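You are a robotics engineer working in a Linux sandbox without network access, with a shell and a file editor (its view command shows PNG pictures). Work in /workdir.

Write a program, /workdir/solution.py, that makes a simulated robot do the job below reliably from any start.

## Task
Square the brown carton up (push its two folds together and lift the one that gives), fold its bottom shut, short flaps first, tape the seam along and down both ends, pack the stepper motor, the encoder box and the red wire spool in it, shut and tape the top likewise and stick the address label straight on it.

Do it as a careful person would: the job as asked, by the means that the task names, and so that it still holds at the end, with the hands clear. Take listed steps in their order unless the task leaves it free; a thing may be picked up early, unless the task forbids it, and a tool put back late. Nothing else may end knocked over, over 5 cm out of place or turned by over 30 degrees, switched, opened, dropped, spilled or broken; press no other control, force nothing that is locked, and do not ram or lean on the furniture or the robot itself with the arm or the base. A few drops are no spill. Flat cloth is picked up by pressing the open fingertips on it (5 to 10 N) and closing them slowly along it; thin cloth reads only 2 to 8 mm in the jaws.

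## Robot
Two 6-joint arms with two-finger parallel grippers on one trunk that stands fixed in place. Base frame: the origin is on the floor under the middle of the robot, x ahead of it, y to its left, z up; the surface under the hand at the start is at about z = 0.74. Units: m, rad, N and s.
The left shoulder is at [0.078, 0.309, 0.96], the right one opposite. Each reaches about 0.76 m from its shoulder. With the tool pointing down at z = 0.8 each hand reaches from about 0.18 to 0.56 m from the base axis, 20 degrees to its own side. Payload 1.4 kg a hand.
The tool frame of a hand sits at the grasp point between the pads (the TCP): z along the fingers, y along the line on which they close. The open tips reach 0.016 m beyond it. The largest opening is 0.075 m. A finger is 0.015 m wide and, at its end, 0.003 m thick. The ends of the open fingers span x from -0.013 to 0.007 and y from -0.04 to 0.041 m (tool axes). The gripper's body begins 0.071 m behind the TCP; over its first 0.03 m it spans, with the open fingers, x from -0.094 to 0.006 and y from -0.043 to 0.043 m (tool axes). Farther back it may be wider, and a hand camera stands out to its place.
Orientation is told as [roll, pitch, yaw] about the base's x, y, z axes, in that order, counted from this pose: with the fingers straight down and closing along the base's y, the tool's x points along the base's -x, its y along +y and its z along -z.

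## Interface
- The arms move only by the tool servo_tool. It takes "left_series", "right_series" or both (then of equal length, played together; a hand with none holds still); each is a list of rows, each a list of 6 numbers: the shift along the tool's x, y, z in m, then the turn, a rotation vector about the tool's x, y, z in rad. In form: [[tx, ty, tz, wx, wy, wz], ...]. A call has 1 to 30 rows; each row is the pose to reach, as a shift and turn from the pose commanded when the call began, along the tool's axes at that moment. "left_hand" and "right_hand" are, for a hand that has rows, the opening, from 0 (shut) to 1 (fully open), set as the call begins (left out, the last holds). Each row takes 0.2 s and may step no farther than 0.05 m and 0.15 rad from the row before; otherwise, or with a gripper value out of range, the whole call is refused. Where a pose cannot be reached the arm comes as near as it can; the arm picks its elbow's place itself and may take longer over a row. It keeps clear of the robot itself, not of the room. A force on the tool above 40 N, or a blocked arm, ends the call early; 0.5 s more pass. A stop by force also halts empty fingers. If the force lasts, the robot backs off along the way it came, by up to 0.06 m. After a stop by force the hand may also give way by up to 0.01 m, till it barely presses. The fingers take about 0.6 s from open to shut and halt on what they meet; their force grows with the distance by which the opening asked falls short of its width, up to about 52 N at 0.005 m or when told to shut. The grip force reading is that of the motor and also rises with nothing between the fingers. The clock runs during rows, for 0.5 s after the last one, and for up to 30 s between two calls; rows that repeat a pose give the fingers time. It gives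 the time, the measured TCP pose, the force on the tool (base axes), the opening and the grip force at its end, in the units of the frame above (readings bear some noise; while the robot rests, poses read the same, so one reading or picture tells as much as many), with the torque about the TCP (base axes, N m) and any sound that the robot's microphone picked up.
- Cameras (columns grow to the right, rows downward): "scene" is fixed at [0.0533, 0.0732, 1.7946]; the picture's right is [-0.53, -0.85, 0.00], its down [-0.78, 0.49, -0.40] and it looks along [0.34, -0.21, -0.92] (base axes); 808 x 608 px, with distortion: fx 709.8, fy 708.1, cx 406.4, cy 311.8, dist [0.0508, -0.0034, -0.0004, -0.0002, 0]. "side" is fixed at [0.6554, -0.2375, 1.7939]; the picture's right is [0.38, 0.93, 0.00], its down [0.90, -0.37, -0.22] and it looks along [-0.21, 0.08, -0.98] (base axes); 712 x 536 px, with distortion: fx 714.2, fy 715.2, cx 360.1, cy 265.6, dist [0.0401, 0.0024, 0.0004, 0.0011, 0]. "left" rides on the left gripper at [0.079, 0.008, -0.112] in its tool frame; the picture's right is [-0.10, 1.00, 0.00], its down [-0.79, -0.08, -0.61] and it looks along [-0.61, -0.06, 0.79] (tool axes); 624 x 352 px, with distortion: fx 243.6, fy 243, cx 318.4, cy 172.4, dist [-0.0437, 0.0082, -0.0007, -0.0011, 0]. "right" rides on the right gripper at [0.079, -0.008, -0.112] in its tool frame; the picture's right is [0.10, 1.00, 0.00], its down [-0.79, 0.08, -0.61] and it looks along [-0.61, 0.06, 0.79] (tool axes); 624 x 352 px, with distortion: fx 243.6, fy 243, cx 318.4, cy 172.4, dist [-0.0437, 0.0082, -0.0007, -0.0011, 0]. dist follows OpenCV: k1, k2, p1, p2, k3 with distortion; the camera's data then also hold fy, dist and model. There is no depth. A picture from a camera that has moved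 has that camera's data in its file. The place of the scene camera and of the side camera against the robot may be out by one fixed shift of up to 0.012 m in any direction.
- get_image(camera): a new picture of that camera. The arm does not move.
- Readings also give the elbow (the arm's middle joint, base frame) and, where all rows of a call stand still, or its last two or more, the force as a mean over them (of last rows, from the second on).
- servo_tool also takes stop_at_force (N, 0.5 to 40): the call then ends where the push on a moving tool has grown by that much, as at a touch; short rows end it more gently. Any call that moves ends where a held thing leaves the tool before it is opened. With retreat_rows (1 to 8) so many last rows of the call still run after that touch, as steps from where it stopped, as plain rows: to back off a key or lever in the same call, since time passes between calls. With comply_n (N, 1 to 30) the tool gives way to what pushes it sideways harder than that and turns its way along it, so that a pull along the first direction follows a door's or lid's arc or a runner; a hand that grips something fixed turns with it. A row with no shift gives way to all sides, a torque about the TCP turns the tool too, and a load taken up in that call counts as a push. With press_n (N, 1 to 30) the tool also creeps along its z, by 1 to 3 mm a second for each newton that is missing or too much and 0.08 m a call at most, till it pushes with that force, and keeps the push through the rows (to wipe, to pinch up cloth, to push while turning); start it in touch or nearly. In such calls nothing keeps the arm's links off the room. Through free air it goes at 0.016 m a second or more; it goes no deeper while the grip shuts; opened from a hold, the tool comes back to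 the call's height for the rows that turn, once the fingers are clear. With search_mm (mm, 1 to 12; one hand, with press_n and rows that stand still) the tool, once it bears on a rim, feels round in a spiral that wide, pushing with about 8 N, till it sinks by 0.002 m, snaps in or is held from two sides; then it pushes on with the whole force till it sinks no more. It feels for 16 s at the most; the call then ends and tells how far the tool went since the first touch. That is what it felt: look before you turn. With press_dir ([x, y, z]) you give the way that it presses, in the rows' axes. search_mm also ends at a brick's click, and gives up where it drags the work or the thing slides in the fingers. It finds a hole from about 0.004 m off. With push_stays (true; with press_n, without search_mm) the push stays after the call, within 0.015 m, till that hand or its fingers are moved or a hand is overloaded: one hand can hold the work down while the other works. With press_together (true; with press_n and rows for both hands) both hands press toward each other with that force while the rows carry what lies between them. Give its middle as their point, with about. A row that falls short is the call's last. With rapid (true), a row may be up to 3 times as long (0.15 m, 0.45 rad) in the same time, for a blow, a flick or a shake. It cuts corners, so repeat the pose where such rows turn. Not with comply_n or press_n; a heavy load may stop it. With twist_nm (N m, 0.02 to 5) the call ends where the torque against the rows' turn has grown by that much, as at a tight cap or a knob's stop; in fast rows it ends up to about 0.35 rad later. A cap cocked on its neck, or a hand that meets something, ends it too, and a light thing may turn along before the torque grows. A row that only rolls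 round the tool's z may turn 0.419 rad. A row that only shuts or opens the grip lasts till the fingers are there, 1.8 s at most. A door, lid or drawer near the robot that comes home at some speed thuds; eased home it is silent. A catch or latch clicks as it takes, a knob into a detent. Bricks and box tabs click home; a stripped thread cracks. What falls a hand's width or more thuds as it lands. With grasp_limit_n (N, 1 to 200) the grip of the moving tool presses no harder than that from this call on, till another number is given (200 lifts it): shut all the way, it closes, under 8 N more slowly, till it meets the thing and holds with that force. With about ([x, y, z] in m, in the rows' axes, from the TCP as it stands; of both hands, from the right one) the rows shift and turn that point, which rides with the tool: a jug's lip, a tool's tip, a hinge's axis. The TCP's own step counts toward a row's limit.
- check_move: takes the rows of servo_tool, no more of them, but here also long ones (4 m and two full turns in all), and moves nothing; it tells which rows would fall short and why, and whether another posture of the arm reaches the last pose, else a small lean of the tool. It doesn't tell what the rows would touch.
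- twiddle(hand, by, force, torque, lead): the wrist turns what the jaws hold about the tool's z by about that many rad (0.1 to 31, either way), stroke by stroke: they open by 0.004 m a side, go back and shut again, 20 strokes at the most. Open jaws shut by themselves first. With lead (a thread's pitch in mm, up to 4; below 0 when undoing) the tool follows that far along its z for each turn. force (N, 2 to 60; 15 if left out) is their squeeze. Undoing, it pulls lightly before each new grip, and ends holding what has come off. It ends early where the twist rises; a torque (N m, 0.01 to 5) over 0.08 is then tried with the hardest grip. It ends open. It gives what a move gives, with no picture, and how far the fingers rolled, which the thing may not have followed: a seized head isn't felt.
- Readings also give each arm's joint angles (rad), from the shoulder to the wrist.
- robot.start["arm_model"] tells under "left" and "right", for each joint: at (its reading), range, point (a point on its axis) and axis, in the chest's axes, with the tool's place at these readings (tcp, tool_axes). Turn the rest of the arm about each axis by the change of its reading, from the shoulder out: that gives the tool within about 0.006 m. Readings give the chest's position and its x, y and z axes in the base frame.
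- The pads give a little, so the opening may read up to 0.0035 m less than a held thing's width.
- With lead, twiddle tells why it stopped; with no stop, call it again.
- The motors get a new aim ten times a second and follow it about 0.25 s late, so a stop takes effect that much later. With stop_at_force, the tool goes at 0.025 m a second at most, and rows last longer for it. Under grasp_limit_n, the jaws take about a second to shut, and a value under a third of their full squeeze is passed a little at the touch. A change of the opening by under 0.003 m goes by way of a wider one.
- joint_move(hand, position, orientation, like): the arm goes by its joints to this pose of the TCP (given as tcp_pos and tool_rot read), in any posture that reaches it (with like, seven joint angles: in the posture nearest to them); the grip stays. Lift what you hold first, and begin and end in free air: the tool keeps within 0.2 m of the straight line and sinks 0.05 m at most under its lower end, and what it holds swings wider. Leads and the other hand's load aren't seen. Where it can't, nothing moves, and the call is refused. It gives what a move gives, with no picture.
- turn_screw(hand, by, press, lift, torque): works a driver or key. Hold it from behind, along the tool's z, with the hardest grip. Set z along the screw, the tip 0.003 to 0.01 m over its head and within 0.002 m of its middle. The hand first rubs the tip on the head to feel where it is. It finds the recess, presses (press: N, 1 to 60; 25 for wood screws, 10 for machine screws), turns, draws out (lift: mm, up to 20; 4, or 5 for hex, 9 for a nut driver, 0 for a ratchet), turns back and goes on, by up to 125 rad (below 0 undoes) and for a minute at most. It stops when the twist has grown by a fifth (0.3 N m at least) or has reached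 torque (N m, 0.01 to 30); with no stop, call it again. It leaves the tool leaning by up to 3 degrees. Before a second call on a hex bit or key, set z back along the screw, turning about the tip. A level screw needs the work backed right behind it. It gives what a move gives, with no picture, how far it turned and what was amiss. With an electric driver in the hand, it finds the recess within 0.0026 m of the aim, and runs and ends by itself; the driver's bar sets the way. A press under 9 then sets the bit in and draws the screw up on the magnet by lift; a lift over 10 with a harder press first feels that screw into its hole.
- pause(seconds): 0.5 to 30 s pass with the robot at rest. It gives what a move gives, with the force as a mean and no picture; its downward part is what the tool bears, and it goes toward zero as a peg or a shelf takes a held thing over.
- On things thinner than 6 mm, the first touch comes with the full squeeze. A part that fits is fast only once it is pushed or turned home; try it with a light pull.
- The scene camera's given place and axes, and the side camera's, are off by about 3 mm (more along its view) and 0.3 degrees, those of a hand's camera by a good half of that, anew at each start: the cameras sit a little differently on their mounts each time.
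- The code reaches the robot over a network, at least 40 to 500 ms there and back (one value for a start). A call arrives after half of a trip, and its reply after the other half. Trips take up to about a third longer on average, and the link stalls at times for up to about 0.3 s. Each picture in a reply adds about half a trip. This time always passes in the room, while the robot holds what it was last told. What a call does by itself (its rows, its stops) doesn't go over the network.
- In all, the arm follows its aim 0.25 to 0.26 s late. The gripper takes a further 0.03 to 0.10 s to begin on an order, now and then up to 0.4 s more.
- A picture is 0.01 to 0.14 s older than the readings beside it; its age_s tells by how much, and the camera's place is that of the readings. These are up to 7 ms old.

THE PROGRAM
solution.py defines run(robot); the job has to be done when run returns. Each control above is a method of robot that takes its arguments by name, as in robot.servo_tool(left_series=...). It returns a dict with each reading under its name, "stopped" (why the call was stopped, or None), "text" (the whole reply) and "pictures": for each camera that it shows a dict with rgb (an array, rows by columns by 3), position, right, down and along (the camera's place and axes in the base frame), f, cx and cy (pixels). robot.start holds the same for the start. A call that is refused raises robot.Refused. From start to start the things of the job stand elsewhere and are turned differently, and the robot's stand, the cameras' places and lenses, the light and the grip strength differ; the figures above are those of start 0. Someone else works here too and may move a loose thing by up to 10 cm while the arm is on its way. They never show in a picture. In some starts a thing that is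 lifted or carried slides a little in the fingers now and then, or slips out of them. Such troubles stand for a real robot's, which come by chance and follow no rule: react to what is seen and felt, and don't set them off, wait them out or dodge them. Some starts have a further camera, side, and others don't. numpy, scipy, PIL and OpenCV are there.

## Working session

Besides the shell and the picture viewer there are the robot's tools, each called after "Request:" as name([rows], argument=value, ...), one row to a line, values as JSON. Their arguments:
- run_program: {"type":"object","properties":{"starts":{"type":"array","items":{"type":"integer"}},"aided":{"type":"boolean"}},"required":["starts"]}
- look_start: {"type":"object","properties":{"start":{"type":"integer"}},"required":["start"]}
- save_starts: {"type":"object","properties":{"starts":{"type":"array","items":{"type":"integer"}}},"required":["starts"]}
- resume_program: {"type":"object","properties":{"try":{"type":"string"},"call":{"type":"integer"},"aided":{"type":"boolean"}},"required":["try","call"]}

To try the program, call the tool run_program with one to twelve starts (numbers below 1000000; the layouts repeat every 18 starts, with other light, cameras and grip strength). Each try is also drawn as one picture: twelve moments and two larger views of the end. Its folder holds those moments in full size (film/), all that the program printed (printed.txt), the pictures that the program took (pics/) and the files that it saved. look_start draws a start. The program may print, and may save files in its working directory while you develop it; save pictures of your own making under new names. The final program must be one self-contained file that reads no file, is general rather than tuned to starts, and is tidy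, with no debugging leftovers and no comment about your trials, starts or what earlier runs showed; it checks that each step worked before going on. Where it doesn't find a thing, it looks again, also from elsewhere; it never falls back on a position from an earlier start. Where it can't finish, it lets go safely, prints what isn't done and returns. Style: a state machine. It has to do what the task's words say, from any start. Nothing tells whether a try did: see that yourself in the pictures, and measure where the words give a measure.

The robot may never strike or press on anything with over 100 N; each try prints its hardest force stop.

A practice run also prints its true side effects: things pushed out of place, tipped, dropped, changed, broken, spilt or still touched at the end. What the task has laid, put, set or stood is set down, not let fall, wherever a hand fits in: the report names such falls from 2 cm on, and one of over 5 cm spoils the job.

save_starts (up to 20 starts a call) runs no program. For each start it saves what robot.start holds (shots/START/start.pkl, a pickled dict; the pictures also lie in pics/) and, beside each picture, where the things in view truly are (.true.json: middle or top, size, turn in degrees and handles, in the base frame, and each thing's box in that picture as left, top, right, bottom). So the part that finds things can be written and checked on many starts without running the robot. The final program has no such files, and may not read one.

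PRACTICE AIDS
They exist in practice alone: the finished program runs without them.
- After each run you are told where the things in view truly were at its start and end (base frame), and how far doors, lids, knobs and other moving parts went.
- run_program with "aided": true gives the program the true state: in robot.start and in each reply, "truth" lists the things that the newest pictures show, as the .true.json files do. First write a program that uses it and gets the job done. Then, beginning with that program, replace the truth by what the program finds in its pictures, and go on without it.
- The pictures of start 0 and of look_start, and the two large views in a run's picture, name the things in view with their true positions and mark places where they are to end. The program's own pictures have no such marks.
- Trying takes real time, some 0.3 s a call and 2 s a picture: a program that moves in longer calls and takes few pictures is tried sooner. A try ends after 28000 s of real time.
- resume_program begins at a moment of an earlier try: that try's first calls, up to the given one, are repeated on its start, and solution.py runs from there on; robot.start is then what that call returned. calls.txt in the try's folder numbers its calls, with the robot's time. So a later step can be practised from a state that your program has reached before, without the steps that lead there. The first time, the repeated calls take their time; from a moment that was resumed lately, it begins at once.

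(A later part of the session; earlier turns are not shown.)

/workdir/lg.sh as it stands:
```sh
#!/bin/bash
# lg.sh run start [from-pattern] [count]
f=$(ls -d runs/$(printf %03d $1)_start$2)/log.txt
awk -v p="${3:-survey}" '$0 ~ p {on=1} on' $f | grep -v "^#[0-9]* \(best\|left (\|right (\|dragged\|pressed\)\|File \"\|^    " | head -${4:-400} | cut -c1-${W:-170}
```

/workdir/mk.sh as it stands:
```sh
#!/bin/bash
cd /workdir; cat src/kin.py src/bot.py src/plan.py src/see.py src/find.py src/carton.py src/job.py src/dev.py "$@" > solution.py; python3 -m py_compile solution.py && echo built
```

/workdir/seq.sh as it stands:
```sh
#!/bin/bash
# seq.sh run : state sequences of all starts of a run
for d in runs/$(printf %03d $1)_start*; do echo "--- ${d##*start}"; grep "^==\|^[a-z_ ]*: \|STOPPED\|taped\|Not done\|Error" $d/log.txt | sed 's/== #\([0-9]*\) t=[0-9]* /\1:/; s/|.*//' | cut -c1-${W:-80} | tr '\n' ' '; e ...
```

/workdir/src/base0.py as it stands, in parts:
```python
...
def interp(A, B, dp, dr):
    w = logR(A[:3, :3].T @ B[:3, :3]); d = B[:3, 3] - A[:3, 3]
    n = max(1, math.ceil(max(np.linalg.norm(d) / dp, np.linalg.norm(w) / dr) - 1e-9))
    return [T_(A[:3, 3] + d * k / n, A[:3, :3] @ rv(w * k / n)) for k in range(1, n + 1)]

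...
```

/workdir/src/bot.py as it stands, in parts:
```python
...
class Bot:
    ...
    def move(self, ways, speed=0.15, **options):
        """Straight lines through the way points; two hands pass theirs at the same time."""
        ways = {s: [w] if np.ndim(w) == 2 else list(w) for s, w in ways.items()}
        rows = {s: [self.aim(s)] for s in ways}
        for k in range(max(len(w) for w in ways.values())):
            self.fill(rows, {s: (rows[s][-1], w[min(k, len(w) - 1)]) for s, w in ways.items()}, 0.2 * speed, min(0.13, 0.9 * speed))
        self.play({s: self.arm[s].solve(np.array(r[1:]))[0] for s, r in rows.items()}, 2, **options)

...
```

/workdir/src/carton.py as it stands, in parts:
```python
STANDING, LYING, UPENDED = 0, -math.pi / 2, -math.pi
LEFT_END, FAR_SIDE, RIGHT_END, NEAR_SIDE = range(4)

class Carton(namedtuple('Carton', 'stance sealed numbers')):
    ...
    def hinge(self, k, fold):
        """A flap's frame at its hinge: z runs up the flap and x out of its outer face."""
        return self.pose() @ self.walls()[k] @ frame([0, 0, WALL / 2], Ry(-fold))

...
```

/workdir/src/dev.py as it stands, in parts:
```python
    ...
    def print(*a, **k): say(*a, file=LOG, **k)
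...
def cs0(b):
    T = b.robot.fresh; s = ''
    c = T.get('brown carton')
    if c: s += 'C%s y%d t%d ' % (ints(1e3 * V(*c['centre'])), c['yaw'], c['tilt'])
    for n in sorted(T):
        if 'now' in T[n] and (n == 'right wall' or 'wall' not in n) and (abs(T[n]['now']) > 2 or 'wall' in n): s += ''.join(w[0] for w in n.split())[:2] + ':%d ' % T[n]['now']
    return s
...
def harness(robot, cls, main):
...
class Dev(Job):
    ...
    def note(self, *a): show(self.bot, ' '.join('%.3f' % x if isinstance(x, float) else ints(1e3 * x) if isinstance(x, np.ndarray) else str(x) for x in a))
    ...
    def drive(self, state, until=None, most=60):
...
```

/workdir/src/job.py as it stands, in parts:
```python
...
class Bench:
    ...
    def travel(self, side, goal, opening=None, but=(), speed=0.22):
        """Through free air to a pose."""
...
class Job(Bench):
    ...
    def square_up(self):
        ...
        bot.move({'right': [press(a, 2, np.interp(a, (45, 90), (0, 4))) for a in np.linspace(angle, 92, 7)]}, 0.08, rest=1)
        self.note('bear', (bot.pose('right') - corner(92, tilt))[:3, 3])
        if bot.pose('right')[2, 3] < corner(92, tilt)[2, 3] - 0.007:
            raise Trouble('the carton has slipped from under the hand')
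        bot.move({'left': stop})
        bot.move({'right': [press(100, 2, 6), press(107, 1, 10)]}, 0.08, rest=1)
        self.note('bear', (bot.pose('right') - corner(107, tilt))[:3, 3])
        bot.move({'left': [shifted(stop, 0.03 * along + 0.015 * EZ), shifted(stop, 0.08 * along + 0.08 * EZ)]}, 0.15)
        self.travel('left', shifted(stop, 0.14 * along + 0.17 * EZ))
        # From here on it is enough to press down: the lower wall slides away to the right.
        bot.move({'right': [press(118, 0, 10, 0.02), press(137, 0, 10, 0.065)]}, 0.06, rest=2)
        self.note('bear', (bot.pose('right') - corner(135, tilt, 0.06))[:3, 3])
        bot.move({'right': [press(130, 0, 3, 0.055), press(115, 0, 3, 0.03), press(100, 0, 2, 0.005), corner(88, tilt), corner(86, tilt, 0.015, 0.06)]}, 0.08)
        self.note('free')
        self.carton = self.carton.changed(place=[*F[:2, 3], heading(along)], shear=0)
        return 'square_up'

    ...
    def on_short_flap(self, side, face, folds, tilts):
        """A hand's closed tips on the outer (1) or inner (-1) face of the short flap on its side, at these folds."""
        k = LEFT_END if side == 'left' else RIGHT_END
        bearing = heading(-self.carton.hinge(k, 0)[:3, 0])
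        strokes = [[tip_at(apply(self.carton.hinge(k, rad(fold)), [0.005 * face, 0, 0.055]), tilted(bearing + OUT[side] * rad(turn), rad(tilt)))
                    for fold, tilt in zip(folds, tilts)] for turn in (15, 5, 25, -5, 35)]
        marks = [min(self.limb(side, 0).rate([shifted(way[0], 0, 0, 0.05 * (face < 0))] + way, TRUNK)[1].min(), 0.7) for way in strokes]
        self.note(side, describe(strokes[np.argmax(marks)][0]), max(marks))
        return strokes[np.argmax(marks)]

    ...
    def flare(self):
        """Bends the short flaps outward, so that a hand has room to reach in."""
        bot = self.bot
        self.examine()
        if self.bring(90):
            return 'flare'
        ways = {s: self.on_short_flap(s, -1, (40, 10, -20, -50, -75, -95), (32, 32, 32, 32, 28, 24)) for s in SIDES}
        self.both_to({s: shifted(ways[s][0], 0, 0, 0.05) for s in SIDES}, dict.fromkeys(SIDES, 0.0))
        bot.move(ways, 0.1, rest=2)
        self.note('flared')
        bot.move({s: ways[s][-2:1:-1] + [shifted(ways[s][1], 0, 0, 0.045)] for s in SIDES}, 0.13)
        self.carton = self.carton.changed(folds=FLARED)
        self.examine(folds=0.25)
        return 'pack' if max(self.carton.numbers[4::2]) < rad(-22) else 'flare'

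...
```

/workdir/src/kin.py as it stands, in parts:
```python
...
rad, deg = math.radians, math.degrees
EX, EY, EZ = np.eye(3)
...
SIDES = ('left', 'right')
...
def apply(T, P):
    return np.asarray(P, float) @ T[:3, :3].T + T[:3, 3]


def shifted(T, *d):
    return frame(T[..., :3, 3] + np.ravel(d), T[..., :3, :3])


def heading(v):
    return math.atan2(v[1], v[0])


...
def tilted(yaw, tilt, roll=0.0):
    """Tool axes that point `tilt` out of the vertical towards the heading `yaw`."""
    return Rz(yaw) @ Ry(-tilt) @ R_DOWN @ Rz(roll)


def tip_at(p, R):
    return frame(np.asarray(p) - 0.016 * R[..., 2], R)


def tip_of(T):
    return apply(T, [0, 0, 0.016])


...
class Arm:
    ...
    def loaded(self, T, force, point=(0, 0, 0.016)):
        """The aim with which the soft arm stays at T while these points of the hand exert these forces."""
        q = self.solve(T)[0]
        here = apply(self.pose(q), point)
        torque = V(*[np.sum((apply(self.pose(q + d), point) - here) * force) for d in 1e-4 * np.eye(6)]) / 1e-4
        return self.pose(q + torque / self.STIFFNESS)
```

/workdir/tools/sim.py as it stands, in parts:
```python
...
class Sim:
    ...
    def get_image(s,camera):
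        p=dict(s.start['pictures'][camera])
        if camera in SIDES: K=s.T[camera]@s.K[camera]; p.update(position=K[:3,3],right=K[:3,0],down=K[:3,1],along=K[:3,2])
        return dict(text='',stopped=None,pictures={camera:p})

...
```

Request:
resume_program(try="044_start3", call=146, aided=true)

```text
start 3: the program crashed; ended at 316 s after 9 calls; force stops 0; side effects: spares gun is still touched; picture: runs/045_start3/film.png
truly, at the start (base frame, m): brown carton middle [0.387, -0.095, 0.742], turned -64.0 degrees; stepper motor middle [0.44, 0.177, 0.77], turned -176.0 degrees; brown carton inside top [0.351, -0.113, 0.823], turned -64.0 degrees; encoder box middle [0.278, 0.196, 0.762], turned -15.0 degrees; red wire spool middle [0.344, 0.103, 0.759], turned -45.0 degrees; address label middle [0.588, 0.142, 0.815], turned -115.0 degrees; brown carton left bottom flap middle [0.299, -0.105, 0.748], turned to 0.0 degrees (shut 90.0, open 0.0); brown carton front bottom flap middle [0.309, -0.133, 0.742], turned to 0.0 degrees (shut 90.0, open 0.0); brown carton left wall middle [0.373, -0.068, 0.748], turned to 2.0 degrees (shut 90.0, open 0.0); brown carton left top flap middle [0.447, -0.032, 0.748], turned to 0.0 degrees (shut 90.0, open 0.0); brown carton back bottom flap middle [0.38, -0.277, 0.751], turned to 0.0 degrees (shut 90.0, open 0.0); brown carton front top flap middle [0.464, -0.057, 0.742], turned to 0.0 degrees (shut 90.0, open 0.0); brown carton back wall middle [0.458, -0.238, 0.751], turned to 178.0 degrees (shut 90.0, open 0.0); brown carton right bottom flap middle [0.397, -0.302, 0.745], turned to -0.0 degrees (shut 90.0, open 0.0); brown carton right wall middle [0.471, -0.266, 0.745], turned to 2.0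 degrees (shut 90.0, open 0.0); brown carton back top flap middle [0.535, -0.2, 0.751], turned to 0.0 degrees (shut 90.0, open 0.0)
truly, at the end (base frame, m): brown carton middle [0.415, -0.047, 0.742], turned -88.0 degrees; stepper motor middle [0.44, 0.177, 0.77], turned -176.0 degrees; brown carton inside top [0.375, -0.048, 0.823], turned -88.0 degrees; encoder box middle [0.278, 0.196, 0.762], turned -15.0 degrees; red wire spool middle [0.323, 0.104, 0.759], turned -53.0 degrees; address label middle [0.588, 0.142, 0.815], turned -115.0 degrees; red tape gun middle [0.418, -0.498, 0.806], turned 19.0 degrees; brown carton right bottom flap middle [0.337, -0.239, 0.745], turned to 0.1 degrees (shut 90.0, open 0.0); brown carton right wall middle [0.42, -0.237, 0.745], turned to 2.0 degrees (shut 90.0, open 0.0); brown carton back bottom flap middle [0.333, -0.209, 0.751], turned to 0.0 degrees (shut 90.0, open 0.0); brown carton back wall middle [0.419, -0.207, 0.751], turned to 178.0 degrees (shut 90.0, open 0.0); brown carton back top flap middle [0.505, -0.205, 0.751], turned to 0.0 degrees (shut 90.0, open 0.0); brown carton left bottom flap middle [0.331, -0.019, 0.748], turned to 0.0 degrees (shut 90.0, open 0.0); clamp knob middle [0.43, -0.905, 0.75], turned -90.0 degrees; brown carton front bottom flap middle [0.328, -0.049, 0.742], turned to 0.0 degrees (shut 90.0, open 0.0); brown carton left wall middle [0.414, -0.017, 0.748], turned to 2.0 degrees (shut 90.0, open 0.0)
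truly, parts that move: brown carton left bottom flap turns from 90 (shut) to 0 (open) degrees: 0 at the start, 0 to 0 on the way, 0 at the end; brown carton front bottom flap turns from 90 (shut) to 0 (open) degrees: 0 at the start, 0 to 0 on the way, 0 at the end; brown carton left wall turns from 90 (shut) to 0 (open) degrees: 2 at the start, 2 to 2 on the way, 2 at the end; brown carton left top flap turns from 90 (shut) to 0 (open) degrees: 0 at the start, 0 to 0 on the way, 0 at the end; brown carton back bottom flap turns from 90 (shut) to 0 (open) degrees: 0 at the start, 0 to 0 on the way, 0 at the end; brown carton front top flap turns from 90 (shut) to 0 (open) degrees: 0 at the start, 0 to 0 on the way, 0 at the end; brown carton back wall turns from 90 (shut) to 0 (open) degrees: 178 at the start, 178 to 178 on the way, 178 at the end; brown carton right bottom flap turns from 90 (shut) to 0 (open) degrees: -0 at the start, -0 to 0.1 on the way, 0.1 at the end
FAILED
Traceback (most recent call last):
  File "solution.py", line 2045, in run
    def run(robot): harness(robot, Dev, main)
                    ~~~~~~~^^^^^^^^^^^^^^^^^^
  File "solution.py", line 2012, in harness
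    finally: mark('end'); print('real %.0f s, sim %.0f' % (time.time() - t0, b.now['t']))
             ~~~~^^^^^^^
  File "solution.py", line 2005, in mark
    rec.saves.append((rec.n, tag, pickle.dumps(({k: plain(v) for k, v in job.__dict__.items() if k not in ('bot', 'eyes', 'mark')}, (b.flaws, {k: tuple(v) for k, v in b.holding.items()}), b.sent, b.now if 'pictures' not in b.now else {k: v for k, v in b.now.items() if k != 'pictures'}, job.eyes.errors, job.eyes.doubt, job.eyes.cast))))
                                  ~~~~~~~~~~~~^^^^^^^^^^^^^^^^^^^^^^^^^^^^^^^^^^^^^^^^^^^^^^^^^^^^^^^^^^^^^^^^^^^^^^^^^^^^^^^^^^^^^^^^^^^^^^^^^^^^^^^^^^^^^^^^^^^^^^^^^^^^^^^^^^^^^^^^^^^^^^^^^^^^^^^^^^^^^^^^^^^^^^^^^^^^^^^^^^^^^^^^^^^^^^^^^^^^^^^^^^^^^^^^^^^^^^^^^^^^^^^^^^^^^^^^^^^^^^^^^^^^^^^^^^^^^^^^^^^^^^^^^^^^^^^^^^^^^^^^^^^^^^^^^
AttributeError: Can't get local object 'main.<locals>.spy'
```

```bash
cd /workdir && W=260 ./lg.sh 45 3 "aim 90," 50
```

```text
(no output)
```

```bash
cd /workdir && cat > exp/b2.py <<'EOF'
class Spy(Dev):
    def both(j, steps, speed, **o):
        b = j.bot; both = super().both
        if len(steps) != 8: return both(steps, speed, **o)
        if j.state != 'stand_up': return both(steps, speed, **o)
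        for part in (steps[:3], steps[3:5]):
            both(part, speed); j.note('part')
            for _ in range(5):
                b.robot.get_image(camera='left'); print(cs0(b)[:24], cs0(b)[-7:], end='; ')
            print()
        for k in range(5, 8): both(steps[k:k + 1], speed); j.note('part')
def run(robot): harness(robot, Spy, main)
def main(j):
    j.TROUBLES = 1
    j.drive('survey', 'pack', 40)
EOF
python3 - <<'EOF'
p='src/job.py'; s=open(p).read()
def rep(a,b,n=1):
    global s
    assert s.count(a)==n,(a,s.count(a))
    s=s.replace(a,b)
rep("""        self.travel('left', shifted(stop, 0.14 * along + 0.17 * EZ))
""","""        self.travel('left', tip_at(tip_of(stop) + 0.13 * along + 0.17 * EZ, tilted(rad(-40), rad(45))))
""")
rep("""        ways = {s: self.on_short_flap(s, -1, (40, 10, -20, -50, -75, -95), (32, 32, 32, 32, 28, 24)) for s in SIDES}
""","""        folds = 40, 10, -20, -45, -70, -90
        ways = {s: self.on_short_flap(s, -1, folds, (32, 32, 32, 32, 28, 24)) for s in SIDES}
""")
rep("""        bot.move(ways, 0.1, rest=2)
""","""        bot.move({s: [bot.arm[s].loaded(T, np.interp(-fold, (0, 45), (0, 3.5)) * self.carton.hinge(END[s], rad(fold))[:3, 0])
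                      for T, fold in zip(ways[s], folds)] for s in SIDES}, 0.1, rest=2)
""")
rep("""        k = LEFT_END if side == 'left' else RIGHT_END
        bearing = heading(-self.carton.hinge(k, 0)[:3, 0])
        strokes = [[tip_at(apply(self.carton.hinge(k, rad(fold))""","""        bearing = heading(-self.carton.hinge(END[side], 0)[:3, 0])
        strokes = [[tip_at(apply(self.carton.hinge(END[side], rad(fold))""")
open(p,'w').write(s)
p='src/carton.py'; s=open(p).read()
rep("LEFT_END, FAR_SIDE, RIGHT_END, NEAR_SIDE = range(4)","# The walls and their flaps, by number.\nEND, FAR_SIDE = {'left': 0, 'right': 2}, 1")
open(p,'w').write(s)
EOF
grep -n "NEAR_SIDE\|LEFT_END\|RIGHT_END" src/*.py; ./mk.sh exp/b2.py; cat src/see.py
```

```text
built


CARD_COLOUR = 0.21, 0.29


@lru_cache(None)
def edges(*half):
    return V(*[np.roll([t, a, b], k) for k in range(3) for t in np.linspace(-1, 1, 2 + int(half[k] / 0.02)) for a in (-1, 1) for b in (-1, 1)]) * half


def solid(T, *half):
    """Points along the edges of a box."""
    return apply(T, edges(*half))


def solids(boxes):
    return [solid(inv(where), *half) for where, half in boxes]


def drum(T, radius, half):
    """Points on the rims of a cylinder that stands along z."""
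    a = np.linspace(0, 2 * math.pi, 25)[1:]
    return apply(T, [(radius * math.cos(t), radius * math.sin(t), z) for t in a for z in (-half, half)])


def own_hand(opening):
    """Fingers and body of the hand in its tool frame."""
    blade = [(.008, .017, .004), (-.009, .017, .004), (-.046, -.027, .014), (-.096, -.047, .024), (-.096, -.06, .024), (.008, -.06, .024)]
    fingers = [np.array([(x, s * (opening / 2 + y), z) for x, z, thick in blade for y in (-.001, thick)]) for s in (-1, 1)]
    return fingers + [solid(frame([-.044, 0, -.069]), .052, .058, .014)]


def sample(image, uv):
    uv = np.asarray(uv, np.float32)
    return cv2.remap(image, uv[..., 0], uv[..., 1], cv2.INTER_LINEAR, borderMode=cv2.BORDER_REPLICATE)


class View:
    """A picture without its distortion, and what the robot itself hides in it."""

    def __init__(self, camera, picture, angles=None):
        self.camera, self.angles = camera, angles
        self.K = np.array([[picture['f'], 0, picture['cx']], [0, picture.get('fy', picture['f']), picture['cy']], [0, 0, 1]])
        dist = np.array(picture.get('dist', np.zeros(5)), float)
        self.rgb = cv2.undistort(picture['rgb'], self.K, dist)
        self.hidden = (cv2.undistort(np.full(self.rgb.shape[:2], 255, np.uint8), self.K, dist) < 250).astype(np.float32)
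        self.hidden[[0, -1]] = self.hidden[:, [0, -1]] = 1
        self.pose = self.told = frame(picture['position'], np.array([picture['right'], picture['down'], picture['along']]).T)
        log = np.log(cv2.GaussianBlur(self.rgb.astype(np.float32), (0, 0), 0.6) + 4)
        self.colour = np.dstack([log[..., 0] - log[..., 1], log[..., 1] - log[..., 2], log.mean(2)])
        self.balance(np.zeros(2))

    def balance(self, cast):
        """Redness, warmth and shade (against the table's), without the camera's colour cast."""
        self.red = self.colour[..., 0] - cast[0]
        self.warm = self.red + self.colour[..., 1] - cast[1]
        table = (abs(self.warm - 0.13) < 0.05) & (self.hidden == 0)
        self.shade = (np.percentile(self.colour[..., 2][table], 70) if table.sum() > 2000 else 5.1) - self.colour[..., 2]

    def project(self, points):
        p = apply(inv(self.pose), points)
        return (p / np.maximum(p[..., 2:], 0.005)) @ self.K[:2].T, p[..., 2]

    def pull(self, points, normals):
        """By how many pixels along its normal each point's image moves for a metre of the point's own motion."""
        p = apply(inv(self.pose), points)
        g = normals * self.K.diagonal()[:2] / p[:, 2:]
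        return np.c_[g, -(g * p[:, :2]).sum(1) / p[:, 2]] @ self.pose[:3, :3].T

    def hull(self, points):
        """The points of a convex part that make its outline, by number, and their pixels."""
        uv, depth = self.project(points)
        ahead = np.flatnonzero(depth > 0.015)
        if len(ahead) < 3:
            return ahead[:0], uv[:0]
        order = ahead[cv2.convexHull(uv[ahead].astype(np.float32), returnPoints=False)[:, 0]]
        return order, uv[order]

    def mask(self, parts):
        mask = np.zeros(self.hidden.shape, np.uint8)
        for uv in (self.hull(part)[1] for part in parts):
            if len(uv):
                cv2.fillConvexPoly(mask, np.round(16 * uv).astype(np.int32), 1, shift=4)
        return mask

    def hide(self, parts, margin=3):
        self.hidden = np.maximum(self.hidden, cv2.dilate(self.mask(parts), np.ones((2 * margin + 1,) * 2)))

    def hide_balls(self, centres, radii):
        for (u, v), depth, radius in zip(*self.project(centres), radii):
            if depth > 2 * radius and abs(u) + abs(v) < 3000:
                cv2.circle(self.hidden, (int(u), int(v)), int(self.K[0, 0] * (radius + 0.018) / depth), 1, -1)

    def outline(self, parts, spacing=5):
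        """Places on the outline of the parts: as blends (i, j, t) of their points, with pixels and outward normals."""
        mask, found, first = self.mask(parts).astype(np.float32), [], 0
        for part in parts:
            order, uv = self.hull(part)
            if len(uv) >= 3:
                side = np.roll(uv, -1, 0) - uv
                length = np.maximum(np.linalg.norm(side, axis=1), 1e-6)
                ends = np.cumsum(length)
                along = np.arange(spacing / 2, ends[-1], spacing)
                k = np.searchsorted(ends, along)
                t = 1 - (ends[k] - along) / length[k]
                i, j = order[k], np.roll(order, -1)[k]
                depth = self.project(part)[1]
                blend = t * depth[i] / (t * depth[i] + (1 - t) * depth[j])
                found.append(np.c_[first + i, first + j, blend, uv[k] + t[:, None] * side[k], side[k, ::-1] * [1, -1] / length[k, None]])
            first += len(part)
        found = np.concatenate(found + [np.zeros((0, 7))])
        if len(found):
            beyond = (found[:, 3:5] + 2.5 * found[:, 5:])[None]
            found = found[(sample(mask, beyond)[0] < 0.3) & (sample(self.hidden, found[None, :, 3:5])[0] == 0)]
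        return found

    def borders(self, places, likeness, reach):
        """How far outwards from each place the thing really ends, and how plainly (0 to 1)."""
        width = max(3, reach // 4)
        steps = np.arange(-reach - width, reach + width + 1)
        uv = places[:, None, 3:5] + steps[:, None] * places[:, None, 5:]
        like, hidden = sample(likeness, uv), sample(self.hidden, uv)
        slope = np.arange(-width, width + 1)
        kernel = (-np.sign(slope) * (width + 1 - abs(slope))).astype(np.float32)[None]
        step = cv2.filter2D(like, -1, kernel / kernel.clip(0).sum())[:, width:-width]
        step *= cv2.blur(hidden, (2 * width + 1, 1))[:, width:-width] < 0.01
        offsets = steps[width:-width]
        best = (step * (1 - 0.4 * (offsets / reach) ** 2)).argmax(1).clip(1, 2 * reach - 1)
        before, peak, after = (step[np.arange(len(step)), best + k] for k in (-1, 0, 1))
        fine = np.clip(0.5 * (after - before) / np.maximum(2 * peak - before - after, 1e-3), -1, 1)
        return offsets[best] + fine, np.clip(2.5 * (peak - 0.2), 0, 1)


class Eyes:
    """The cameras, and what has been learnt of their errors: for each the flaws of its arm, then its own shift and turn."""
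    CAMERAS = ('left', 'right', 'scene', 'side')
    ON_HAND = np.r_[np.radians([.8, 1.1, 1.1, 1.5, 1.8, 2, .6, .9, 1]), .005, .003, .005, rad(.6), [.002] * 3, [.0035] * 3]
    FIXED = np.r_[[1e-4] * FLAWS, [.008] * 3, [.005] * 3]
    SLACK = np.radians([.13, .22, .1, .2, .32, .25])
    EACH, ALL = FLAWS + 6, 4 * (FLAWS + 6)

    def __init__(self, bot):
        self.bot = bot
        self.fixed = [c for c in ('scene', 'side') if c in bot.robot.start['pictures']]
        self.errors = np.zeros(self.ALL)
        self.doubt = np.diag(np.r_[self.ON_HAND, self.ON_HAND, self.FIXED, self.FIXED] ** 2)
        self.cast = {camera: np.zeros(2) for camera in self.CAMERAS}
        self.mount = {side: inv(bot.reading(side)) @ View(side, bot.robot.start['pictures'][side]).told for side in SIDES}

    def slot(self, camera):
        return self.EACH * self.CAMERAS.index(camera) + np.arange(self.EACH)

    def shoot(self, camera):
        bot = self.bot
        picture = bot.robot.get_image(camera=camera)['pictures'][camera]
        view = View(camera, picture, bot.read_angles(camera) if camera in SIDES else None)
        if camera in SIDES:
            view.hide([apply(bot.reading(camera), part) for part in own_hand(bot.opening(camera))])
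        else:
            view.hide(solids(TRUNK[:1]))
        view.balance(self.cast[camera])
        view.pose = self.place(view, np.r_[self.errors[self.slot(camera)], np.zeros(6)])
        for side in SIDES:
            if side != camera:
                arm, q = bot.arm[side], bot.angles(side)
                shoulder, elbow = arm.joints(q)[:2]
                view.hide_balls(*Limb(arm, bot.opening(side)).body(q))
                view.hide_balls(np.linspace(shoulder - .08 * EZ, elbow, 9), [.045] * 9)
        return view

    def place(self, view, errors):
        """Where the camera truly was, given its errors and then the play of the joints in that posture; also for a stack of such."""
        pose, shift, turn, slack = view.told, *np.split(errors[..., FLAWS:], [3, 6], -1)
        if view.angles is not None:
            arm = self.bot.arm[view.camera]
            pose = arm.pose(view.angles + errors[..., :FLAWS] @ arm.slips(view.angles).T + slack) @ inv(arm.pose(view.angles)) @ pose
        return pose @ frame(shift, Rotation.from_rotvec(turn).as_matrix())

    def fit(self, views, models, reaches=(24, 16, 10, 6, 4)):
        """The numbers of each model, near its guess, with which its outline lies on that in the views; and the cameras' errors."""
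        ends = np.cumsum([0] + [len(model.guess) for model in models])
        n, m = ends[-1], ends[-1] + self.ALL
        prior = np.concatenate([model.guess for model in models] + [self.errors, np.zeros(6 * len(views))])
        weight = np.diag(np.concatenate([model.spread for model in models] + [np.ones(self.ALL), np.tile(self.SLACK, len(views))]) ** -2.0)
        weight[n:m, n:m] = np.linalg.inv(self.doubt)
        columns = [np.r_[n + self.slot(v.camera), m + 6 * k + np.arange(6)] for k, v in enumerate(views)]
        likes = [[model.likeness(view).astype(np.float32) for view in views] for model in models]
        x = prior.copy()
        for reach in reaches:
            rows, nudges = [(np.zeros((0, len(x))), *np.zeros((3, 0)))], []
            for view, own in zip(views, columns):
                view.pose, *nudged = self.place(view, x[own] + 1e-5 * np.eye(len(own) + 1, len(own), -1))
                nudges.append((view.pose @ np.linalg.inv(nudged) - np.eye(4))[:, :3] / 1e-5)
            for k, model in enumerate(models):
                numbers = x[ends[k]:ends[k + 1]]
                parts = model.shape(numbers)
                points = np.concatenate(parts)
                motion = np.stack([np.concatenate(model.shape(numbers + d)) - points for d in 1e-4 * np.eye(len(numbers))], -1) / 1e-4
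                for view, own, like, nudged in zip(views, columns, likes[k], nudges):
                    places = view.outline(parts)
                    if len(places):
                        i, j, t = places[:, 0].astype(int), places[:, 1].astype(int), places[:, 2:3]
                        p = (1 - t) * points[i] + t * points[j]
                        pull = view.pull(p, places[:, 5:])
                        J = np.zeros((len(p), len(x)))
                        J[:, ends[k]:ends[k + 1]] = np.einsum('pi,pin->pn', pull, (1 - t[..., None]) * motion[i] + t[..., None] * motion[j])
                        J[:, own] = (pull[:, :, None] * np.c_[p, np.ones(len(p))][:, None]).reshape(-1, 12) @ nudged.reshape(-1, 12).T
                        rows.append((J, *view.borders(places, like, reach), np.full(len(p), k)))
            J, offset, plain, whose = (np.concatenate(column) for column in zip(*rows))
            change = np.zeros(len(x))
            for scale in np.geomspace(reach, max(0.7, reach / 6), 6):
                w = plain / (1 + ((J @ change - offset) / scale) ** 2) ** 2 / (2 + 0.2 * scale) ** 2
                information = (J.T * w) @ J + weight
                change = np.linalg.solve(information, (J.T * w) @ offset - weight @ (x - prior))
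            x += change
        for view, own in zip(views, columns):
            view.pose = self.place(view, x[own])
        good = (np.abs(J @ change - offset) < 2) & (plain > 0.2)
        doubt = np.linalg.inv(information)
        return Fit(x[:n], min(good[whose == k].sum() / max(np.sum(whose == k), 20) for k in range(len(models))), np.sqrt(doubt.diagonal()[:n]),
                   x[n:m], doubt[n:m, n:m], {v.camera: x[own][-6:] for v, own in zip(views, columns)})

    def learn(self, fit):
        """Keeps the errors; an arm that has just looked also keeps half of the play that its last view showed."""
        self.errors, self.doubt = fit.errors, fit.doubt
        for side in SIDES:
            self.bot.flaws[side] = self.errors[self.slot(side)][:FLAWS]
            self.bot.flaws[side][:6] += 0.5 * fit.slack.get(side, 0)

    def balance(self, views, card):
        """Each camera's colour cast, from points that lie on cardboard."""
        for camera in {view.camera for view in views}:
            own = [view for view in views if view.camera == camera]
            seen = np.concatenate([sample(v.colour, uv)[0][sample(v.hidden, uv)[0] == 0] for v in own for uv in [v.project(card)[0][None]]])
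            if len(seen) > 10:
                self.cast[camera] = np.clip(np.median(seen, 0)[:2] - CARD_COLOUR, -0.12, 0.12)
            for view in own:
                view.balance(self.cast[camera])

    def vantage(self, side, target, Rs, distance):
        """Poses of the hand from which its camera sees the target in the free band above the fingers."""
        camera = self.mount[side]
        ahead = camera[:3, 3] + distance * camera[:3, :3] @ unit(V(0, np.interp(distance, (0.22, 0.3), (-0.37, -0.2)), 1))
        return frame(target - Rs @ ahead, Rs)


Model = namedtuple('Model', 'shape likeness guess spread')
Fit = namedtuple('Fit', 'numbers share spread errors doubt slack')
```

Request:
run_program(starts=[3,5], aided=true)

```text
start 3: the program ran to its end; ended at 546 s after 276 calls; force stops 0; side effects: none; picture: runs/046_start3/film.png
truly, at the start (base frame, m): brown carton middle [0.387, -0.095, 0.742], turned -64.0 degrees; stepper motor middle [0.44, 0.177, 0.77], turned -176.0 degrees; brown carton inside top [0.351, -0.113, 0.823], turned -64.0 degrees; encoder box middle [0.278, 0.196, 0.762], turned -15.0 degrees; red wire spool middle [0.344, 0.103, 0.759], turned -45.0 degrees; address label middle [0.588, 0.142, 0.815], turned -115.0 degrees; brown carton left bottom flap middle [0.299, -0.105, 0.748], turned to 0.0 degrees (shut 90.0, open 0.0); brown carton front bottom flap middle [0.309, -0.133, 0.742], turned to 0.0 degrees (shut 90.0, open 0.0); brown carton left wall middle [0.373, -0.068, 0.748], turned to 2.0 degrees (shut 90.0, open 0.0); brown carton left top flap middle [0.447, -0.032, 0.748], turned to 0.0 degrees (shut 90.0, open 0.0); brown carton back bottom flap middle [0.38, -0.277, 0.751],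 turned to 0.0 degrees (shut 90.0, open 0.0); brown carton front top flap middle [0.464, -0.057, 0.742], turned to 0.0 degrees (shut 90.0, open 0.0); brown carton back wall middle [0.458, -0.238, 0.751], turned to 178.0 degrees (shut 90.0, open 0.0); brown carton right bottom flap middle [0.397, -0.302, 0.745], turned to -0.0 degrees (shut 90.0, open 0.0); brown carton right wall middle [0.471, -0.266, 0.745], turned to 2.0 degrees (shut 90.0, open 0.0); brown carton back top flap middle [0.535, -0.2, 0.751], turned to 0.0 degrees (shut 90.0, open 0.0)
truly, at the end (base frame, m): brown carton middle [0.364, -0.187, 0.853], turned -15.0 degrees; stepper motor middle [0.441, 0.179, 0.77], turned -178.0 degrees; brown carton inside top [0.433, -0.246, 0.854], turned -15.0 degrees; encoder box middle [0.278, 0.196, 0.762], turned -15.0 degrees; red wire spool middle [0.285, 0.064, 0.759], turned 54.0 degrees; address label middle [0.588, 0.142, 0.815], turned -115.0 degrees; brown carton left bottom flap middle [0.433, -0.248, 0.925], turned to 90.0 degrees (shut 90.0, open 0.0); red tape gun middle [0.461, -0.518, 0.769], turned 18.0 degrees; brown carton front bottom flap middle [0.392, -0.241, 0.854], turned to 90.3 degrees (shut 90.0, open 0.0); brown carton left wall middle [0.443, -0.207, 0.965], turned to 89.8 degrees (shut 90.0, open 0.0); brown carton back bottom flap middle [0.472, -0.262, 0.854], turned to 90.1 degrees (shut 90.0, open 0.0); brown carton right bottom flap middle [0.433, -0.248, 0.782], turned to 90.0 degrees (shut 90.0, open 0.0); brown carton back wall middle [0.523, -0.228, 0.854], turned to 90.2 degrees (shut 90.0, open 0.0); brown carton left top flap middle [0.464, -0.128, 0.965], turned to 1.1 degrees (shut 90.0, open 0.0); brown carton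 right wall middle [0.444, -0.207, 0.742], turned to 89.8 degrees (shut 90.0, open 0.0); brown carton front top flap middle [0.385, -0.103, 0.853], turned to -0.9 degrees (shut 90.0, open 0.0)
truly, parts that move: brown carton left bottom flap turns from 90 (shut) to 0 (open) degrees: 0 at the start, 0 to 126.7 on the way, 90 at the end; brown carton front bottom flap turns from 90 (shut) to 0 (open) degrees: 0 at the start, 0 to 90.3 on the way, 90.3 at the end; brown carton left wall turns from 90 (shut) to 0 (open) degrees: 2 at the start, 2 to 135 on the way, 89.8 at the end; brown carton left top flap turns from 90 (shut) to 0 (open) degrees: 0 at the start, -0.3 to 4.4 on the way, 1.1 at the end; brown carton back bottom flap turns from 90 (shut) to 0 (open) degrees: 0 at the start, 0 to 90.3 on the way, 90.1 at the end; brown carton front top flap turns from 90 (shut) to 0 (open) degrees: 0 at the start, -2 to 2 on the way, -0.9 at the end; brown carton back wall turns from 90 (shut) to 0 (open) degrees: 178 at the start, 45 to 178 on the way, 90.2 at the end; brown carton right bottom flap turns from 90 (shut) to 0 (open) degrees: -0 at the start, -0 to 139.4 on the way, 90 at the end

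start 5: the program ran to its end; ended at 633 s after 277 calls; force stops 0; side effects: none; picture: runs/046_start5/film.png
truly, at the start (base frame, m): brown carton middle [0.48, -0.173, 0.742], turned -96.0 degrees; stepper motor middle [0.556, 0.174, 0.77], turned -166.0 degrees; brown carton inside top [0.441, -0.169, 0.823], turned -96.0 degrees; encoder box middle [0.445, 0.126, 0.762], turned -138.0 degrees; red wire spool middle [0.588, 0.006, 0.759], turned -85.0 degrees; address label middle [0.7, 0.055, 0.815], turned -89.0 degrees; brown carton front bottom flap middle [0.394, -0.164, 0.742], turned to 0.0 degrees (shut 90.0, open 0.0); brown carton back bottom flap middle [0.377, -0.323, 0.751], turned to 0.0 degrees (shut 90.0, open 0.0); brown carton left bottom flap middle [0.401, -0.134, 0.748], turned to 0.0 degrees (shut 90.0, open 0.0); brown carton right bottom flap middle [0.377, -0.353, 0.745], turned to -0.0 degrees (shut 90.0, open 0.0); brown carton back wall middle [0.463, -0.332, 0.751], turned to 178.0 degrees (shut 90.0, open 0.0); brown carton left wall middle [0.483, -0.143, 0.748], turned to 2.0 degrees (shut 90.0, open 0.0); brown carton left top flap middle [0.565, -0.152, 0.748], turned to 0.0 degrees (shut 90.0, open 0.0); brown carton front top flap middle [0.566, -0.183, 0.742], turned to 0.0 degrees (shut 90.0, open 0.0); brown carton back top flap middle [0.548, -0.342, 0.751], turned to 0.0 degrees (shut 90.0, open 0.0)
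truly, at the end (base frame, m): brown carton middle [0.37, -0.188, 0.853], turned -11.0 degrees; stepper motor middle [0.556, 0.174, 0.77], turned -166.0 degrees; brown carton inside top [0.443, -0.242, 0.854], turned -11.0 degrees; encoder box middle [0.44, 0.138, 0.762], turned -137.0 degrees; red wire spool middle [0.365, 0.142, 0.759], turned -37.0 degrees; address label middle [0.7, 0.055, 0.815], turned -89.0 degrees; brown carton left bottom flap middle [0.442, -0.244, 0.925], turned to 89.9 degrees (shut 90.0, open 0.0); brown carton front bottom flap middle [0.401, -0.24, 0.854], turned to 90.2 degrees (shut 90.0, open 0.0); brown carton left wall middle [0.45, -0.203, 0.965], turned to 89.7 degrees (shut 90.0, open 0.0); brown carton back bottom flap middle [0.482, -0.255, 0.853], turned to 90.1 degrees (shut 90.0, open 0.0); brown carton right bottom flap middle [0.443, -0.244, 0.782], turned to 89.9 degrees (shut 90.0, open 0.0); red tape gun middle [0.559, -0.569, 0.769], turned 22.0 degrees; brown carton back wall middle [0.531, -0.218, 0.854], turned to 90.3 degrees (shut 90.0, open 0.0); brown carton left top flap middle [0.465, -0.122, 0.964], turned to 1.6 degrees (shut 90.0, open 0.0); brown carton right wall middle [0.451, -0.203, 0.742], turned to 89.7 degrees (shut 90.0, open 0.0); brown carton front top flap middle [0.385, -0.103, 0.853], turned to -1.6 degrees (shut 90.0, open 0.0)
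truly, parts that move: brown carton front bottom flap turns from 90 (shut) to 0 (open) degrees: 0 at the start, 0 to 90.3 on the way, 90.2 at the end; brown carton back bottom flap turns from 90 (shut) to 0 (open) degrees: 0 at the start, 0 to 90.3 on the way, 90.1 at the end; brown carton left bottom flap turns from 90 (shut) to 0 (open) degrees: 0 at the start, 0 to 131.2 on the way, 89.9 at the end; brown carton right bottom flap turns from 90 (shut) to 0 (open) degrees: -0 at the start, -0 to 137.5 on the way, 89.9 at the end; brown carton back wall turns from 90 (shut) to 0 (open) degrees: 178 at the start, 45 to 178 on the way, 90.3 at the end; brown carton left wall turns from 90 (shut) to 0 (open) degrees: 2 at the start, 2 to 135 on the way, 89.7 at the end; brown carton left top flap turns from 90 (shut) to 0 (open) degrees: 0 at the start, -0.5 to 6.4 on the way, 1.6 at the end; brown carton front top flap turns from 90 (shut) to 0 (open) degrees: 0 at the start, -3 to 1.8 on the way, -1.6 at the end
```

```bash
cd /workdir && ./seq.sh 46; for s in 3 5; do echo "--- $s"; W=200 ./lg.sh 46 $s "== .*stand_up" 400 | grep "part\|; C\|carried\|released\|aim 1[0-9][0-9],\|flared\|taped" | sed 's/ lag [^|]*//g; s/bb:.*//' | head -62; done
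```

```text
--- 3
0:survey 20:make_room 35:make_room 35:align 47:align 51:raise_fold 66:square_up 82:square_up 86:stand_up 106:stand_up 110:fold_short 119:fold_long 131:fold_far 137:turn 147:turn 151:take_gun 160:tape #195 taped 12 1 1  197:return_gun 204:check_seam 208:stand_up 228:stand_up 232:flare 238:flare flare: the carton is not to be made out 261:flare flare: the carton is not to be made out 276:end 
--- 5
0:survey 20:make_room 35:make_room 35:align 47:align 51:raise_fold 66:square_up 82:square_up 86:stand_up 106:stand_up 110:fold_short 119:fold_long 131:fold_far 137:turn 147:turn 151:take_gun 160:tape #196 taped 15 0 1  198:return_gun 205:check_seam 209:stand_up 229:stand_up 233:flare 239:flare flare: the carton is not to be made out 262:flare flare: the carton is not to be made out 277:end 
--- 3
#91 part |l 390,-39,895|r 407,-266,916|C369,-159,817 y-88 t37 rw:92 
C369,-159,817 y-88 t37 r  rw:92 ; C369,-159,817 y-88 t37 r  rw:92 ; C369,-159,817 y-88 t37 r  rw:92 ; C369,-159,817 y-88 t37 r  rw:92 ; C369,-159,817 y-88 t37 r  rw:92 ; 
#97 part |l 399,-42,922|r 422,-267,934|C347,-159,860 y-89 t61 rw:92 
C347,-159,860 y-89 t61 r  rw:92 ; C347,-159,860 y-89 t61 r  rw:92 ; C347,-159,860 y-89 t61 r  rw:92 ; C347,-159,860 y-89 t61 r  rw:92 ; C347,-159,860 y-89 t61 r  rw:92 ; 
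#103 part |l 406,-41,924|r 429,-268,933|C343,-159,875 y-89 t72 rw:92 
#104 part |l 410,-43,919|r 436,-268,926|C340,-161,883 y-89 t82 rw:92 
#105 part |l 418,-44,909|r 444,-268,909|C342,-165,886 y-89 t93 rw:94 
#105 carried 1,1,-2 |l 418,-44,909|r 444,-268,909|=
#106 released |l 421,-8,886|r 445,-300,891|C344,-166,866 y-88 t90 rw:94 
#146 carried -4,3,-3 |l 366,-65,871|r 502,-251,866|C370,-209,866 y-53 t90 
#147 released |l 332,-40,861|r 518,-267,864|C368,-207,866 y-52 t90 
#187 roll aim 100,16 lean 42 at 99,1,19 F -2,1,-2 err -1,7,-3 rip|=
#188 roll aim 108,16 lean 36 at 126,-7,6 F -3,1,-7 err 0,6,-5 |=
#189 roll aim 112,14 lean 36 at 125,-5,0 F 3,-3,-3 err 1,7,-5 |=
#190 roll aim 126,-12 lean 28 at 120,4,-7 F 6,1,-3 err 2,6,-4 rip|C374,-209,866 y-50 t90 
#191 roll aim 126,-26 lean 28 at 120,2,-23 F 4,1,-4 err 1,6,-4 rip|=
#192 roll aim 126,-41 lean 28 at 120,2,-39 F 6,1,-2 err 2,6,-3 rip|=
#193 roll aim 126,-55 lean 28 at 121,1,-54 F 7,0,-2 err 1,7,-4 |=
#194 roll aim 126,-52 lean 42 at 120,-2,-55 F 4,-1,-8 err 1,6,-5 |=
#195 roll aim 126,-52 lean 52 at 119,-3,-54 F 3,-2,0 err 3,6,-5 snap|=
#195 taped 12 1 1 |l 427,-53,913|r 317,30,1028|=
#213 part |l 357,-61,907|r 455,-272,913|C362,-186,929 y-68 t116 
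C362,-186,929 y-68 t116   rw:89 ; C362,-186,929 y-68 t116   rw:89 ; C362,-186,929 y-68 t116   rw:89 ; C362,-186,929 y-68 t116   rw:89 ; C362,-186,929 y-68 t116   rw:89 ; 
#219 part |l 377,-50,913|r 440,-271,915|C367,-171,941 y-78 t126 
C368,-171,941 y-78 t126   rw:89 ; C367,-171,941 y-78 t126   rw:89 ; C368,-171,941 y-78 t126   rw:89 ; C368,-171,941 y-78 t126   rw:89 ; C368,-170,941 y-78 t126   rw:89 ; 
#225 part |l 388,-46,906|r 435,-270,912|C370,-166,936 y-82 t124 
#226 part |l 402,-43,895|r 431,-270,903|C375,-162,928 y-86 t122 
#227 part |l 419,-45,889|r 429,-272,892|C382,-161,923 y-90 t118 
#227 carried -2,3,-22 |l 419,-45,889|r 429,-272,892|=
#228 released |l 420,-5,833|r 420,-298,837|C372,-156,866 y-90 t90 
#237 carried -1,-1,-2 |l 434,-44,795|r 427,-264,788|C354,-154,867 y-92 t90 fb:90 lb:89 lt:4 rb:89 rt:6 rw:89 
#238 released |l 429,-9,784|r 429,-302,788|C354,-155,866 y-92 t90 lb:89 rb:89 rw:89 
#245 flared |l 430,16,829|r 422,-324,831|C361,-196,853 y-16 t90 
--- 5
#91 part |l 407,-70,899|r 422,-298,916|C397,-184,817 y-88 t36 rw:90 
C397,-183,818 y-88 t36 r  rw:90 ; C397,-183,818 y-88 t36 r  rw:90 ; C397,-183,818 y-88 t36 r  rw:90 ; C397,-183,818 y-88 t36 r  rw:90 ; C397,-183,818 y-88 t36 r  rw:90 ; 
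#97 part |l 409,-58,920|r 430,-286,934|C355,-176,869 y-88 t72 rw:91 
C355,-176,869 y-88 t72 r  rw:91 ; C355,-176,869 y-89 t72 r  rw:91 ; C355,-176,869 y-89 t72 r  rw:91 ; C355,-176,869 y-89 t72 r  rw:91 ; C355,-176,869 y-89 t72 r  rw:91 ; 
#103 part |l 413,-52,926|r 434,-280,930|C349,-170,884 y-88 t82 rw:92 
#104 part |l 416,-48,920|r 438,-276,925|C348,-166,892 y-88 t91 rw:92 
#105 part |l 420,-43,909|r 443,-271,909|C350,-161,888 y-88 t97 rw:92 
#105 carried 0,2,-2 |l 420,-43,909|r 443,-271,909|=
#106 released |l 419,-6,885|r 443,-301,891|C356,-160,866 y-88 t90 rw:92 
#146 carried -4,3,-1 |l 366,-66,870|r 502,-249,864|C377,-205,866 y-53 t90 
#147 released |l 333,-37,861|r 518,-268,863|C374,-203,866 y-52 t90 
#187 roll aim 100,16 lean 42 at 101,0,17 F -2,1,0 err -5,-4,-3 rip|=
#188 roll aim 108,16 lean 36 at 120,-6,11 F 0,0,-3 err -3,-5,-4 |=
#189 roll aim 112,14 lean 36 at 125,-6,2 F 3,-2,-4 err -2,-4,-4 |=
#190 roll aim 116,12 lean 36 at 125,-3,-5 F 3,-1,-3 err -2,-5,-4 |=
#191 roll aim 126,-12 lean 28 at 119,8,-11 F 4,1,-3 err 0,-7,-2 rip|C382,-205,866 y-50 t90 
#192 roll aim 126,-26 lean 28 at 119,5,-22 F 5,1,0 err -1,-7,-1 rip|=
#193 roll aim 126,-41 lean 28 at 119,2,-36 F 5,1,-2 err -1,-6,-3 rip|=
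#194 roll aim 126,-55 lean 28 at 120,1,-53 F 5,1,-3 err -1,-7,-2 |=
#195 roll aim 126,-52 lean 42 at 120,0,-55 F 3,-1,-9 err -1,-5,-5 |=
#196 roll aim 126,-52 lean 52 at 119,-3,-54 F 7,-5,-4 err 0,-5,-5 snap|=
#196 taped 15 0 1 |l 428,-54,915|r 317,34,1029|=
#214 part |l 356,-62,906|r 456,-270,912|C375,-181,930 y-66 t118 
C375,-181,930 y-66 t118   rw:89 ; C375,-181,930 y-66 t118   rw:89 ; C375,-181,930 y-66 t118   rw:89 ; C375,-181,930 y-66 t118   rw:89 ; C375,-181,930 y-66 t118   rw:89 ; 
#220 part |l 378,-50,914|r 441,-269,916|C382,-166,942 y-75 t128 
C382,-166,942 y-75 t128   rw:89 ; C382,-166,942 y-76 t128   rw:89 ; C382,-166,942 y-76 t128   rw:89 ; C382,-166,942 y-76 t128   rw:89 ; C382,-166,942 y-76 t128   rw:89 ; 
#226 part |l 386,-46,904|r 435,-268,911|C383,-162,935 y-79 t126 
#227 part |l 400,-44,898|r 434,-270,904|C390,-159,931 y-83 t125 
#228 part |l 417,-44,891|r 430,-271,891|C395,-158,926 y-87 t120 
#228 carried -1,2,-22 |l 417,-44,891|r 430,-271,891|=
#229 released |l 422,-5,833|r 421,-299,835|C383,-154,866 y-88 t90 
#238 carried 0,-1,-1 |l 435,-44,792|r 426,-264,787|C360,-149,866 y-91 t90 fb:90 lb:89 lt:6 rb:89 rt:6 rw:89 
#239 released |l 428,-12,785|r 429,-303,789|C360,-152,866 y-90 t90 fb:90 lb:89 rb:89 rw:89 
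#246 flared |l 424,16,829|r 421,-322,830|C369,-189,853 y-13 t90 
```

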